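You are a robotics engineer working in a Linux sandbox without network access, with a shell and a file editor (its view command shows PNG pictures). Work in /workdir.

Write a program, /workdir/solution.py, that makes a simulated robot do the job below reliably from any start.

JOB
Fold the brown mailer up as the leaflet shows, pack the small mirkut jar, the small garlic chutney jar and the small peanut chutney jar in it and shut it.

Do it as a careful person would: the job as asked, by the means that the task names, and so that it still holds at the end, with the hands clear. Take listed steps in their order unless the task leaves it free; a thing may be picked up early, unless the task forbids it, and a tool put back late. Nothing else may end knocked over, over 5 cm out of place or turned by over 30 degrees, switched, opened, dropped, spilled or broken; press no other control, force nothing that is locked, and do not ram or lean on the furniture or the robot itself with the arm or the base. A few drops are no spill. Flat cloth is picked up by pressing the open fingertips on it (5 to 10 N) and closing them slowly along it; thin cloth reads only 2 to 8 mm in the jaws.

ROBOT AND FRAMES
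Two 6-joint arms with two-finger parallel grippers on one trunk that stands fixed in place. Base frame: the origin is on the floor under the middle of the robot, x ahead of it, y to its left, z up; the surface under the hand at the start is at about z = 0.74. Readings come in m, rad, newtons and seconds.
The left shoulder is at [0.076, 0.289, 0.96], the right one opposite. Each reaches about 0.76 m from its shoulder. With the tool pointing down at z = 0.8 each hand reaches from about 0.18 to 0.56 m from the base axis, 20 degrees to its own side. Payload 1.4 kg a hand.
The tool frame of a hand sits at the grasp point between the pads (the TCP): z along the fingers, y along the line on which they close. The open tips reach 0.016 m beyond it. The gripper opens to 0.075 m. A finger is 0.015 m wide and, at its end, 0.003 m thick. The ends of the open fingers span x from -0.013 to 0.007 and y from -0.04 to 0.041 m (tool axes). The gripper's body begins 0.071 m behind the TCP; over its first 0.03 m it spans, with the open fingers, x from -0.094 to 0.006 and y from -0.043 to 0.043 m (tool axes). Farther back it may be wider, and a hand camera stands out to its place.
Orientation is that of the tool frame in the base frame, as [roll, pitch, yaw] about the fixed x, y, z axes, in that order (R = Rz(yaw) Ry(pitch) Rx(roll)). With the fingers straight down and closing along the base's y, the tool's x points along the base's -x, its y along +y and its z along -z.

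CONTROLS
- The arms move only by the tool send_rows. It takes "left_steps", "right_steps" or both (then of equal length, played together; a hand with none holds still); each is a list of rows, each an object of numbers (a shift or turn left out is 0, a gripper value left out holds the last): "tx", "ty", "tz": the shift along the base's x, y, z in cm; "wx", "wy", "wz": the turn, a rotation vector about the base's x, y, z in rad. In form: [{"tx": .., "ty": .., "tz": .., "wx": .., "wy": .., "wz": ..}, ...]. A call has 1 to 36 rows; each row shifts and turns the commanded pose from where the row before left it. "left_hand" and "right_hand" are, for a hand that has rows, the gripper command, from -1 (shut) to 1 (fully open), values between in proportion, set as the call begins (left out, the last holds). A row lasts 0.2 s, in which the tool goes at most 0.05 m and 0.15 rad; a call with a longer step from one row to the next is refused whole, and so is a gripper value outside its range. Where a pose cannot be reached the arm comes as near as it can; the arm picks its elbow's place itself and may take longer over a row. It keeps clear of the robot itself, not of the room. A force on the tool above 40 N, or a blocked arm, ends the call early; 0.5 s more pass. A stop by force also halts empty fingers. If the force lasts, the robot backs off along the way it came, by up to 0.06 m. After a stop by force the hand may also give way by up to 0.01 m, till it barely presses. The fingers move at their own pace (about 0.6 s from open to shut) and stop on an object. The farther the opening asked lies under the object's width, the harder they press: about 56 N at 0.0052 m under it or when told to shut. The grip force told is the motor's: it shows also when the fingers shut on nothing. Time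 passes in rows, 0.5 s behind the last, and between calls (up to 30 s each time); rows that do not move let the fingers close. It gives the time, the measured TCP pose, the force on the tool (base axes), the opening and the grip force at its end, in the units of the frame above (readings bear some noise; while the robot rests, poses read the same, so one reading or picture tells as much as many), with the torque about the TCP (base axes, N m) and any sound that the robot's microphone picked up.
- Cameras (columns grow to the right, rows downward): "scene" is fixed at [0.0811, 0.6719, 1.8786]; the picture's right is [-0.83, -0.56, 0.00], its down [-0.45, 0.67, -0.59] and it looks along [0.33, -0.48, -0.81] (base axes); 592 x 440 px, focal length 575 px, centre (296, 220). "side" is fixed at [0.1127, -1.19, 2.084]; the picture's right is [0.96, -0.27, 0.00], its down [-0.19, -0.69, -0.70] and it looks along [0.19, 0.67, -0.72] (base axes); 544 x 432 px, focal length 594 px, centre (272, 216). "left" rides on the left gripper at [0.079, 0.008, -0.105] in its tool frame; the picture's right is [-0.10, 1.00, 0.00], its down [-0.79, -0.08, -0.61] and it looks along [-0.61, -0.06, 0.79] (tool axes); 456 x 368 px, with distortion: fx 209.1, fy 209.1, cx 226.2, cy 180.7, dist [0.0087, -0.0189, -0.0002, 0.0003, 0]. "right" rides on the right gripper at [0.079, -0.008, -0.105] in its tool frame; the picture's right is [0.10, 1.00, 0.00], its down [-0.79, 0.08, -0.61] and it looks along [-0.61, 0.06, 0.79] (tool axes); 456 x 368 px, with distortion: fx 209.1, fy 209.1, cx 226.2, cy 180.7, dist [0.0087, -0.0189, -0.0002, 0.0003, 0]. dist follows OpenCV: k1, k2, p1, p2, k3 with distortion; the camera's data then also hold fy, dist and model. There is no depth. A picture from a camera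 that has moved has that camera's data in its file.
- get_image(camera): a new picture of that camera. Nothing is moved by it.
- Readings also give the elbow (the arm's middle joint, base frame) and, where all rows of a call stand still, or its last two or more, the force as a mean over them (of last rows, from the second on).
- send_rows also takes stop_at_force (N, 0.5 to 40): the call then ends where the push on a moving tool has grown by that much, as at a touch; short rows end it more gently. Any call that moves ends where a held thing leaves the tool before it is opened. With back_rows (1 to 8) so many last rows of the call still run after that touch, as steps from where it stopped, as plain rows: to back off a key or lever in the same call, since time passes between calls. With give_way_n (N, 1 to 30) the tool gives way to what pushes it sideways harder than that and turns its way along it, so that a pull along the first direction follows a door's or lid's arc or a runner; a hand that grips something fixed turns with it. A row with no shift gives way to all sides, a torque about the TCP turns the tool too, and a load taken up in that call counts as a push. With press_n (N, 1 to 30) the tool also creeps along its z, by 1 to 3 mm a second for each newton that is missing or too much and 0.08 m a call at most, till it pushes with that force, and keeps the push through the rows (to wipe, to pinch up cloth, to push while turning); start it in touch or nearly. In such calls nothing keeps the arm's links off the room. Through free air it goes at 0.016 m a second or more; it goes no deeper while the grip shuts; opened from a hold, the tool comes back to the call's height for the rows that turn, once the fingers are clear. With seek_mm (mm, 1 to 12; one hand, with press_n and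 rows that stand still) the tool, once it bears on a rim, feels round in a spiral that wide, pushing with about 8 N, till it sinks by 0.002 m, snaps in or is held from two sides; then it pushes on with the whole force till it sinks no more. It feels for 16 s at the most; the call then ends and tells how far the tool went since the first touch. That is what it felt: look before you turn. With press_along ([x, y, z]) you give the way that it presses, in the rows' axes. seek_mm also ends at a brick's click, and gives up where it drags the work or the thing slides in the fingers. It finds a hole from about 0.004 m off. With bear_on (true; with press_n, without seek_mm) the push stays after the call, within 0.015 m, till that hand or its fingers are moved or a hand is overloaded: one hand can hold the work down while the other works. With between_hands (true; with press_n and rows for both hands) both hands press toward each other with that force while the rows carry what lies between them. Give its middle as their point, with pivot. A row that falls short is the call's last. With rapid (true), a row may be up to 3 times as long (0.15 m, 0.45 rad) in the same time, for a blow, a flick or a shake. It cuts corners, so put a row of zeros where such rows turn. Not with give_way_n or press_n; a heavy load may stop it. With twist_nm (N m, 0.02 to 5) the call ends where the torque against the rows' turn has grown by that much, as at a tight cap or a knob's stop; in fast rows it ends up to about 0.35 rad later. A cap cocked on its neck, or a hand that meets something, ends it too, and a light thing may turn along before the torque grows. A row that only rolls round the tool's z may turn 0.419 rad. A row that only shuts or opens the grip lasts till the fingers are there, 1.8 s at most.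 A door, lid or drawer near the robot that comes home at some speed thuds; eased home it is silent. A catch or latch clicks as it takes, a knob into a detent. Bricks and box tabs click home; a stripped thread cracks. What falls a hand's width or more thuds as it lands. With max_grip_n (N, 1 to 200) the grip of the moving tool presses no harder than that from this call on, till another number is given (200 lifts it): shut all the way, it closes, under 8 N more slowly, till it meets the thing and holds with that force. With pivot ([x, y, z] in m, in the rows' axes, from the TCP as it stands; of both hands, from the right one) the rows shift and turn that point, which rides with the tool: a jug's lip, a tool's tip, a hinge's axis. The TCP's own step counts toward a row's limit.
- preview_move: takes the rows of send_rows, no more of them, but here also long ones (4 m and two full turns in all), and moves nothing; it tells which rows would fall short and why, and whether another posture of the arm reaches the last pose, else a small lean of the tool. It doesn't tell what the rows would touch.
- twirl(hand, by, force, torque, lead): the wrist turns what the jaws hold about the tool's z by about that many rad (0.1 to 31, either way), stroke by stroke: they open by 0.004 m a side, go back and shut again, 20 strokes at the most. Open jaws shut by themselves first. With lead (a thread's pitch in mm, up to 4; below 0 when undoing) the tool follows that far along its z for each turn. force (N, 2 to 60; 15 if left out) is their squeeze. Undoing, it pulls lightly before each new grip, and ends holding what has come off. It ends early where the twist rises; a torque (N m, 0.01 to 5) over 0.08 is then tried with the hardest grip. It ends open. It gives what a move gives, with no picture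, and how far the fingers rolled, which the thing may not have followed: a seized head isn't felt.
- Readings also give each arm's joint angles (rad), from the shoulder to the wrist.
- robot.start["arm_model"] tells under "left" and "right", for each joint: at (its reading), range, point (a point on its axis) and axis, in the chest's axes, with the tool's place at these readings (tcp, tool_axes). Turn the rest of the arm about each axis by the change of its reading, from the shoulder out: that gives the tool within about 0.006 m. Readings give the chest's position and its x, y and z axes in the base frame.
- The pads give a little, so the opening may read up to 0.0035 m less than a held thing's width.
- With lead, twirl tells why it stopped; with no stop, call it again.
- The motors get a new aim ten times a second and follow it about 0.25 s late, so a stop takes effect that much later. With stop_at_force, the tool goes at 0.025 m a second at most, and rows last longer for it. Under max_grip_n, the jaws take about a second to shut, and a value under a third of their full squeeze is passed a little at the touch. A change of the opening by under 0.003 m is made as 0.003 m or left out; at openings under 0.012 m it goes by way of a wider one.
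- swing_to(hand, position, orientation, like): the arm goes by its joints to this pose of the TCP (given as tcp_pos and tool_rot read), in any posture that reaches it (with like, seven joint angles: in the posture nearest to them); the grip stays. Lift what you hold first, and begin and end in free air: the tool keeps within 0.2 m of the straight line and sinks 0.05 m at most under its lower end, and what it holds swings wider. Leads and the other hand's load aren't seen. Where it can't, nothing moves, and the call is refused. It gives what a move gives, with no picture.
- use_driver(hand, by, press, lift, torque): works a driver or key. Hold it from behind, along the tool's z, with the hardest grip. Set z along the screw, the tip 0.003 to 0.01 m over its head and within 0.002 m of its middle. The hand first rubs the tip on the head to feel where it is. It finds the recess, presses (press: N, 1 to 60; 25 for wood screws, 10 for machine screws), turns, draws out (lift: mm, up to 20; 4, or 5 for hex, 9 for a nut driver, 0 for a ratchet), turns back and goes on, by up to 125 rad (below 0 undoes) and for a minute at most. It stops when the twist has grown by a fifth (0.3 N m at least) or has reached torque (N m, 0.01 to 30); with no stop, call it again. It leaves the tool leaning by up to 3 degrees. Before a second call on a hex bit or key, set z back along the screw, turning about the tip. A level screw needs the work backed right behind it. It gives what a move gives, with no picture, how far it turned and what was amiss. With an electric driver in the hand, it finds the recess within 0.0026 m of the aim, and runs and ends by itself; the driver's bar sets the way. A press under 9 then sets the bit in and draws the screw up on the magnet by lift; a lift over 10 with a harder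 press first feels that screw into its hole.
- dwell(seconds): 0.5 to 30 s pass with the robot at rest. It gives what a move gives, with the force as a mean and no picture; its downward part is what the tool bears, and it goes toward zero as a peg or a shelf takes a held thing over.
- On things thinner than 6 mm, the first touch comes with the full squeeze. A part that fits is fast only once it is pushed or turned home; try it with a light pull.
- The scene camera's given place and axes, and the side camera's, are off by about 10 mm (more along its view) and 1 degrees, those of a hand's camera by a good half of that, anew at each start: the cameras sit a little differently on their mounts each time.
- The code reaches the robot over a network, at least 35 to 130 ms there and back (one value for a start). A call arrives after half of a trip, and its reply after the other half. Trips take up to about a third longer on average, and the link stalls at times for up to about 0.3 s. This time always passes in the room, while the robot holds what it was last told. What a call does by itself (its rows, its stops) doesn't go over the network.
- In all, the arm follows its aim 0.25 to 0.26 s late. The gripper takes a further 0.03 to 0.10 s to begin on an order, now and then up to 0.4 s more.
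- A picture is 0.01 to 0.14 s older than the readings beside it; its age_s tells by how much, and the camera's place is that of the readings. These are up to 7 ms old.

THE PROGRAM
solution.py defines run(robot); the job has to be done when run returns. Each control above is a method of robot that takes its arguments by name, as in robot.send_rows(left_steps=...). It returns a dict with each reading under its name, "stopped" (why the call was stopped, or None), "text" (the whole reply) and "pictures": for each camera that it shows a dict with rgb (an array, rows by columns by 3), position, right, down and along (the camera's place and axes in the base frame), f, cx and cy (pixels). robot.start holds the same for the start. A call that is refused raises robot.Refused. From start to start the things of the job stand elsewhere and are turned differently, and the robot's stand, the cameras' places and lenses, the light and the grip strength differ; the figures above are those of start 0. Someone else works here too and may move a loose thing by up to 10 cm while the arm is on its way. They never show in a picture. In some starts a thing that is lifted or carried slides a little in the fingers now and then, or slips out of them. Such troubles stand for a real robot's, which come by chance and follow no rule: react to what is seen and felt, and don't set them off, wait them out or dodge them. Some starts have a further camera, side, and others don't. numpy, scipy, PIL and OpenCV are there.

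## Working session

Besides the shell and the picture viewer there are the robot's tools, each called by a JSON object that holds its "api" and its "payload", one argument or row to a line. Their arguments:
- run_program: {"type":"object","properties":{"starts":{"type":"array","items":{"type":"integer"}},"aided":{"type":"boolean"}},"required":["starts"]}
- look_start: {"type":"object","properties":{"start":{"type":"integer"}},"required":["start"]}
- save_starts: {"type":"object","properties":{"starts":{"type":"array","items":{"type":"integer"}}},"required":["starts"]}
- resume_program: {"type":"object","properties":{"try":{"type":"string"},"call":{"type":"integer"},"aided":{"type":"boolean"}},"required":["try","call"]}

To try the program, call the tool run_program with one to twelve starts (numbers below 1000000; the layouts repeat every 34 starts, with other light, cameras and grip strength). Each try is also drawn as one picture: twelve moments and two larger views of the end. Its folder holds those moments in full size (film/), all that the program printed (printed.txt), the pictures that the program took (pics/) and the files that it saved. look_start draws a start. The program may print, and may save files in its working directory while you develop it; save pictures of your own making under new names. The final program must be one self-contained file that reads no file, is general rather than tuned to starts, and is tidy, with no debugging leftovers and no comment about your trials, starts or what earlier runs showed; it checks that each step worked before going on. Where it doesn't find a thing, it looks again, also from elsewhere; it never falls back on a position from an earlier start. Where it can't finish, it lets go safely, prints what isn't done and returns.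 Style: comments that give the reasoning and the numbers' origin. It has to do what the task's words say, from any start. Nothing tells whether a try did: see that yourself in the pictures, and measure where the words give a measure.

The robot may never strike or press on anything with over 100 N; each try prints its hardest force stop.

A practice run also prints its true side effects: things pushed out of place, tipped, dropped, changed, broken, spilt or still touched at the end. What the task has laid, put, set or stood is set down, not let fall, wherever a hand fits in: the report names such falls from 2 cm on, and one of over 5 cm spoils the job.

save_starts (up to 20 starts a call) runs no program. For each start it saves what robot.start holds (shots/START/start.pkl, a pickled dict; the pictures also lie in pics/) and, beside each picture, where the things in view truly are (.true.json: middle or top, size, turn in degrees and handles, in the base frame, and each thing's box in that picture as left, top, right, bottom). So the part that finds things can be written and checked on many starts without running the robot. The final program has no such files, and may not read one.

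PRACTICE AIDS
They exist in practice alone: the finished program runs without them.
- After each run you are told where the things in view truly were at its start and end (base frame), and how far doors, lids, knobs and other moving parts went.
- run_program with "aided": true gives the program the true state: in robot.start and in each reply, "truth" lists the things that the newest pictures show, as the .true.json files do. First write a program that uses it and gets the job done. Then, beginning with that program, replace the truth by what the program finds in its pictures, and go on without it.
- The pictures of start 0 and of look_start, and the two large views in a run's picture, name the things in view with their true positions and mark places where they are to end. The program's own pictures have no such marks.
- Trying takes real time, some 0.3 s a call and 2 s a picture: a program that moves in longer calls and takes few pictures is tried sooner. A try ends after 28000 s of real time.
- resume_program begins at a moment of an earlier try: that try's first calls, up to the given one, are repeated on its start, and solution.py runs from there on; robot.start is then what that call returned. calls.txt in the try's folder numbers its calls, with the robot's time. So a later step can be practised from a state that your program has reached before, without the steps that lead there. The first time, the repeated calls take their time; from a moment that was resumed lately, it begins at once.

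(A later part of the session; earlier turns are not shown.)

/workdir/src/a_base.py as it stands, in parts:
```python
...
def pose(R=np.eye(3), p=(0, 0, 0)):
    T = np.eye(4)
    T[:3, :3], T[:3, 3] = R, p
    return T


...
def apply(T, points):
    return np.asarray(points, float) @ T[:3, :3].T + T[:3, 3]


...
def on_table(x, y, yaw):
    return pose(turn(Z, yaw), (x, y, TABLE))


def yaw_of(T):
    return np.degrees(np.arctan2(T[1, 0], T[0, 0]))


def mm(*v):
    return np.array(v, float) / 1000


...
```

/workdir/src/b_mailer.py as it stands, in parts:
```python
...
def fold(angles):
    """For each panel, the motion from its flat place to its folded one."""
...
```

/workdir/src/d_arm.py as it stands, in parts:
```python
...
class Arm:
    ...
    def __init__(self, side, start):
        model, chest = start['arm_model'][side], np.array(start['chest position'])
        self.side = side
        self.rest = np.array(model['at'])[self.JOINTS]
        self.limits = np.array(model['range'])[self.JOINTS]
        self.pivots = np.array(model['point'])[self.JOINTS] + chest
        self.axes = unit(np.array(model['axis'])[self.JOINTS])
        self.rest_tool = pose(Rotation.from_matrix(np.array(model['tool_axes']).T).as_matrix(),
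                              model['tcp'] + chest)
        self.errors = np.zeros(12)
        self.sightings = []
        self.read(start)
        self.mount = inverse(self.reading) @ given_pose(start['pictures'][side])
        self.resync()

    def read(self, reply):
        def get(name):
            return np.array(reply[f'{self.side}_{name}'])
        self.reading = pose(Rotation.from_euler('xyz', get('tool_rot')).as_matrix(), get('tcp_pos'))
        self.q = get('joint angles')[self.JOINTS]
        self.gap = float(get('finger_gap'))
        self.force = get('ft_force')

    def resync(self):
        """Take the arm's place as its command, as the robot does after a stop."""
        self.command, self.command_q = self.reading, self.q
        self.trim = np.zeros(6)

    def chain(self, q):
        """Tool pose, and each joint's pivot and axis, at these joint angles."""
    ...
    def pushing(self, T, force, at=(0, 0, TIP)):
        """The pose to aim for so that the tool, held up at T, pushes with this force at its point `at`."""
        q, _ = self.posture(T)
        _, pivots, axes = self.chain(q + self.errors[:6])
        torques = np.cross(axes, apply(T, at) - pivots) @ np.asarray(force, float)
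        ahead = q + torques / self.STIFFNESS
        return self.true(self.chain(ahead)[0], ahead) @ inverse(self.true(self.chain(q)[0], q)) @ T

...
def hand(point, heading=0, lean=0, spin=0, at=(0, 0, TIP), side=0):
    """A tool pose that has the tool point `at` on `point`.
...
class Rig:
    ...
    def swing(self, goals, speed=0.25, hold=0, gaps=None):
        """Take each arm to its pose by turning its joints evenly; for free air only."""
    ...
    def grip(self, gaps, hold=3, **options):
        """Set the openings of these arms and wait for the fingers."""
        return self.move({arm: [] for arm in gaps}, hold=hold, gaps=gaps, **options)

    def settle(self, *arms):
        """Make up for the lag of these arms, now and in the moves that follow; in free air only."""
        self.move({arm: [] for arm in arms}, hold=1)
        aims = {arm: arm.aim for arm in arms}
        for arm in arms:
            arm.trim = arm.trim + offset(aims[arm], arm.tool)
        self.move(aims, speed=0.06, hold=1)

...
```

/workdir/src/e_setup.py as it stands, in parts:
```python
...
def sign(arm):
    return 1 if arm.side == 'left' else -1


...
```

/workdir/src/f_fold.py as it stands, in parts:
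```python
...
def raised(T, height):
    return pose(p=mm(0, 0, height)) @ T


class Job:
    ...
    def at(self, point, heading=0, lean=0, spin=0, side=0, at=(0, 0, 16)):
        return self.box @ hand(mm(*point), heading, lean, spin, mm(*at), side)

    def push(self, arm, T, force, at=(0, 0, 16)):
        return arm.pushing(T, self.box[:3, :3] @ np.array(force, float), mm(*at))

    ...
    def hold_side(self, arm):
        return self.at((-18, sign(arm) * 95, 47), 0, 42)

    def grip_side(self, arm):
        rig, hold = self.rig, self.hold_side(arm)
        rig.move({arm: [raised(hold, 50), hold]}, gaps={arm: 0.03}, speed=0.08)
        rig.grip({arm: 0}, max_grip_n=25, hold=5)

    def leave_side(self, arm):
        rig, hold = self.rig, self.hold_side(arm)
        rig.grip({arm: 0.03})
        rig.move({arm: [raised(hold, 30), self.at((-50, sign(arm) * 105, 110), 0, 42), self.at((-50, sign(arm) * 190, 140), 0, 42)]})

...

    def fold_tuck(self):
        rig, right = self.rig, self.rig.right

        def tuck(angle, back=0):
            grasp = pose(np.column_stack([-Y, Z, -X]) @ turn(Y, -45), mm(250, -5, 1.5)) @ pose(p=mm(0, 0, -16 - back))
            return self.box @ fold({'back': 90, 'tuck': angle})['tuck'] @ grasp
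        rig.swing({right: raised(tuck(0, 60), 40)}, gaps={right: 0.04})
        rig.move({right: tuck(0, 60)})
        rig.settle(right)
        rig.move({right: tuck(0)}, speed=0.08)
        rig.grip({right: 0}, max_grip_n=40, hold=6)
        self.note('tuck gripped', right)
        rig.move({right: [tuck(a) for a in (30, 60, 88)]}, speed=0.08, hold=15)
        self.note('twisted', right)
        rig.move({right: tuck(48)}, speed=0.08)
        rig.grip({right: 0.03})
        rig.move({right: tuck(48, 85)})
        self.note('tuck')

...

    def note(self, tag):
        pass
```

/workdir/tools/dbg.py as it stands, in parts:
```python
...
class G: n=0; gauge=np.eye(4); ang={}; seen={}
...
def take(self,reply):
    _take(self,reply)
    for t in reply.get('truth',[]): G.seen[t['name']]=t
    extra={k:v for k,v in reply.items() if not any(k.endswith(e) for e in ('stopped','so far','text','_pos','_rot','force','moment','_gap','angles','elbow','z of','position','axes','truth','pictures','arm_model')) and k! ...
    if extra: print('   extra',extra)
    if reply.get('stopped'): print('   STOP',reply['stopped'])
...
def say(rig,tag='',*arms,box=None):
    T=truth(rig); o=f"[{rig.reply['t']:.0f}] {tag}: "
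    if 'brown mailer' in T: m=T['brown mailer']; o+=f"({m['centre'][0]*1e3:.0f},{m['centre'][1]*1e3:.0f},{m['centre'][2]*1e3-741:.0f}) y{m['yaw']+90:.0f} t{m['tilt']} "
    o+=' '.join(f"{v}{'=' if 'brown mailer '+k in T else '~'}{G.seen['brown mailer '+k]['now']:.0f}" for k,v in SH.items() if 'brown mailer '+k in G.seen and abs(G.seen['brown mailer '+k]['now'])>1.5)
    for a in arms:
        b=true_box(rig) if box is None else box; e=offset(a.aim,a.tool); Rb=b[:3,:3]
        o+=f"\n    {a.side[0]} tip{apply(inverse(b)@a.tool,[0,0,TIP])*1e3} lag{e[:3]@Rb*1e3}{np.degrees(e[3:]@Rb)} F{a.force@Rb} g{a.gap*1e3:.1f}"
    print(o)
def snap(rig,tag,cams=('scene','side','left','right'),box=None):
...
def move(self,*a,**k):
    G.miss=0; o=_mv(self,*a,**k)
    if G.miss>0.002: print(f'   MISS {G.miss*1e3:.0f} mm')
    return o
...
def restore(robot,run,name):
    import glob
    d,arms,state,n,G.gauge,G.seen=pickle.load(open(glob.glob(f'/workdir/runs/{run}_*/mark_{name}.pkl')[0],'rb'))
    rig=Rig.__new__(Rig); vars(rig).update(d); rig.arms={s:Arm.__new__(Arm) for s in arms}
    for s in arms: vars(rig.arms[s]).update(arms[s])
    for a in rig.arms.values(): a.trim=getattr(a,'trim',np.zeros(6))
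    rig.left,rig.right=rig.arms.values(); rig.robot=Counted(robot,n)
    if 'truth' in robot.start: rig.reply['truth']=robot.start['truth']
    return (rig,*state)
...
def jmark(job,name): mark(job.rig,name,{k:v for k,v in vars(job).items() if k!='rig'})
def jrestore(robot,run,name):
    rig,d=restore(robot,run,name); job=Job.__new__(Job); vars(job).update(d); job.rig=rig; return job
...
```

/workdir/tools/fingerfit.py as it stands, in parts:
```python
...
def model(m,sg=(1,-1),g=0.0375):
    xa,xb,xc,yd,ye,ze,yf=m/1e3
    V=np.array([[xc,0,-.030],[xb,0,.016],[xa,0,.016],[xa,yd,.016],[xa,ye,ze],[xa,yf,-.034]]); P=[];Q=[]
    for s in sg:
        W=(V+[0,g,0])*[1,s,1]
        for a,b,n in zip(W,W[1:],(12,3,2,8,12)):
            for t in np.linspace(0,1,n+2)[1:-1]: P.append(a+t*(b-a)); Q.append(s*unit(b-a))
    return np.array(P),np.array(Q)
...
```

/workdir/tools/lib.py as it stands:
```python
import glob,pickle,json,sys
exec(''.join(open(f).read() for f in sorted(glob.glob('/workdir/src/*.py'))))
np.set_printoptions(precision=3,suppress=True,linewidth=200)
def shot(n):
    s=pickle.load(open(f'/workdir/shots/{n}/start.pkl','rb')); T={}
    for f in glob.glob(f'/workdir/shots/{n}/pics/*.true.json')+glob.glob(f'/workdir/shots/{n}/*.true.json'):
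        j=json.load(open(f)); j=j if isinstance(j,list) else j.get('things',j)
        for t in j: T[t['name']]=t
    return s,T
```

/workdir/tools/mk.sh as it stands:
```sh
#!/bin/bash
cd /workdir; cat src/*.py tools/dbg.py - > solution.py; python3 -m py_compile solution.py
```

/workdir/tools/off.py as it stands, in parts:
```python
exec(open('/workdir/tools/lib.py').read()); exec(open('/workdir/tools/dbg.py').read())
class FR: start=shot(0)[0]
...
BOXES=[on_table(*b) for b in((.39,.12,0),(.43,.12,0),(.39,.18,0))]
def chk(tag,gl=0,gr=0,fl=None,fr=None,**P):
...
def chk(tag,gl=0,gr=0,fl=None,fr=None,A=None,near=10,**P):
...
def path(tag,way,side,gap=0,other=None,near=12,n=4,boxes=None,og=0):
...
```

```bash
cd /workdir; cat > /tmp/a.py <<'E'
exec(open('tools/off.py').read())
print(np.degrees(R.limits.T))
for j3 in range(-40,60,10):
    q=np.radians([0,60,j3,0,90,0]); T,pv,ax=R.chain(q); print(j3,round(np.linalg.norm(pv[3]-pv[1]),4),end=' | ')
E
python3 /tmp/a.py
```

```text
[[-148.  -88.    2.  -88.    2. -118.]
 [ 173.  118.  175.   88.  178.  118.]]
-40 0.4605 | -30 0.4791 | -20 0.494 | -10 0.5052 | 0 0.5125 | 10 0.516 | 20 0.5155 | 30 0.5111 | 40 0.5028 | 50 0.4907 | 
```

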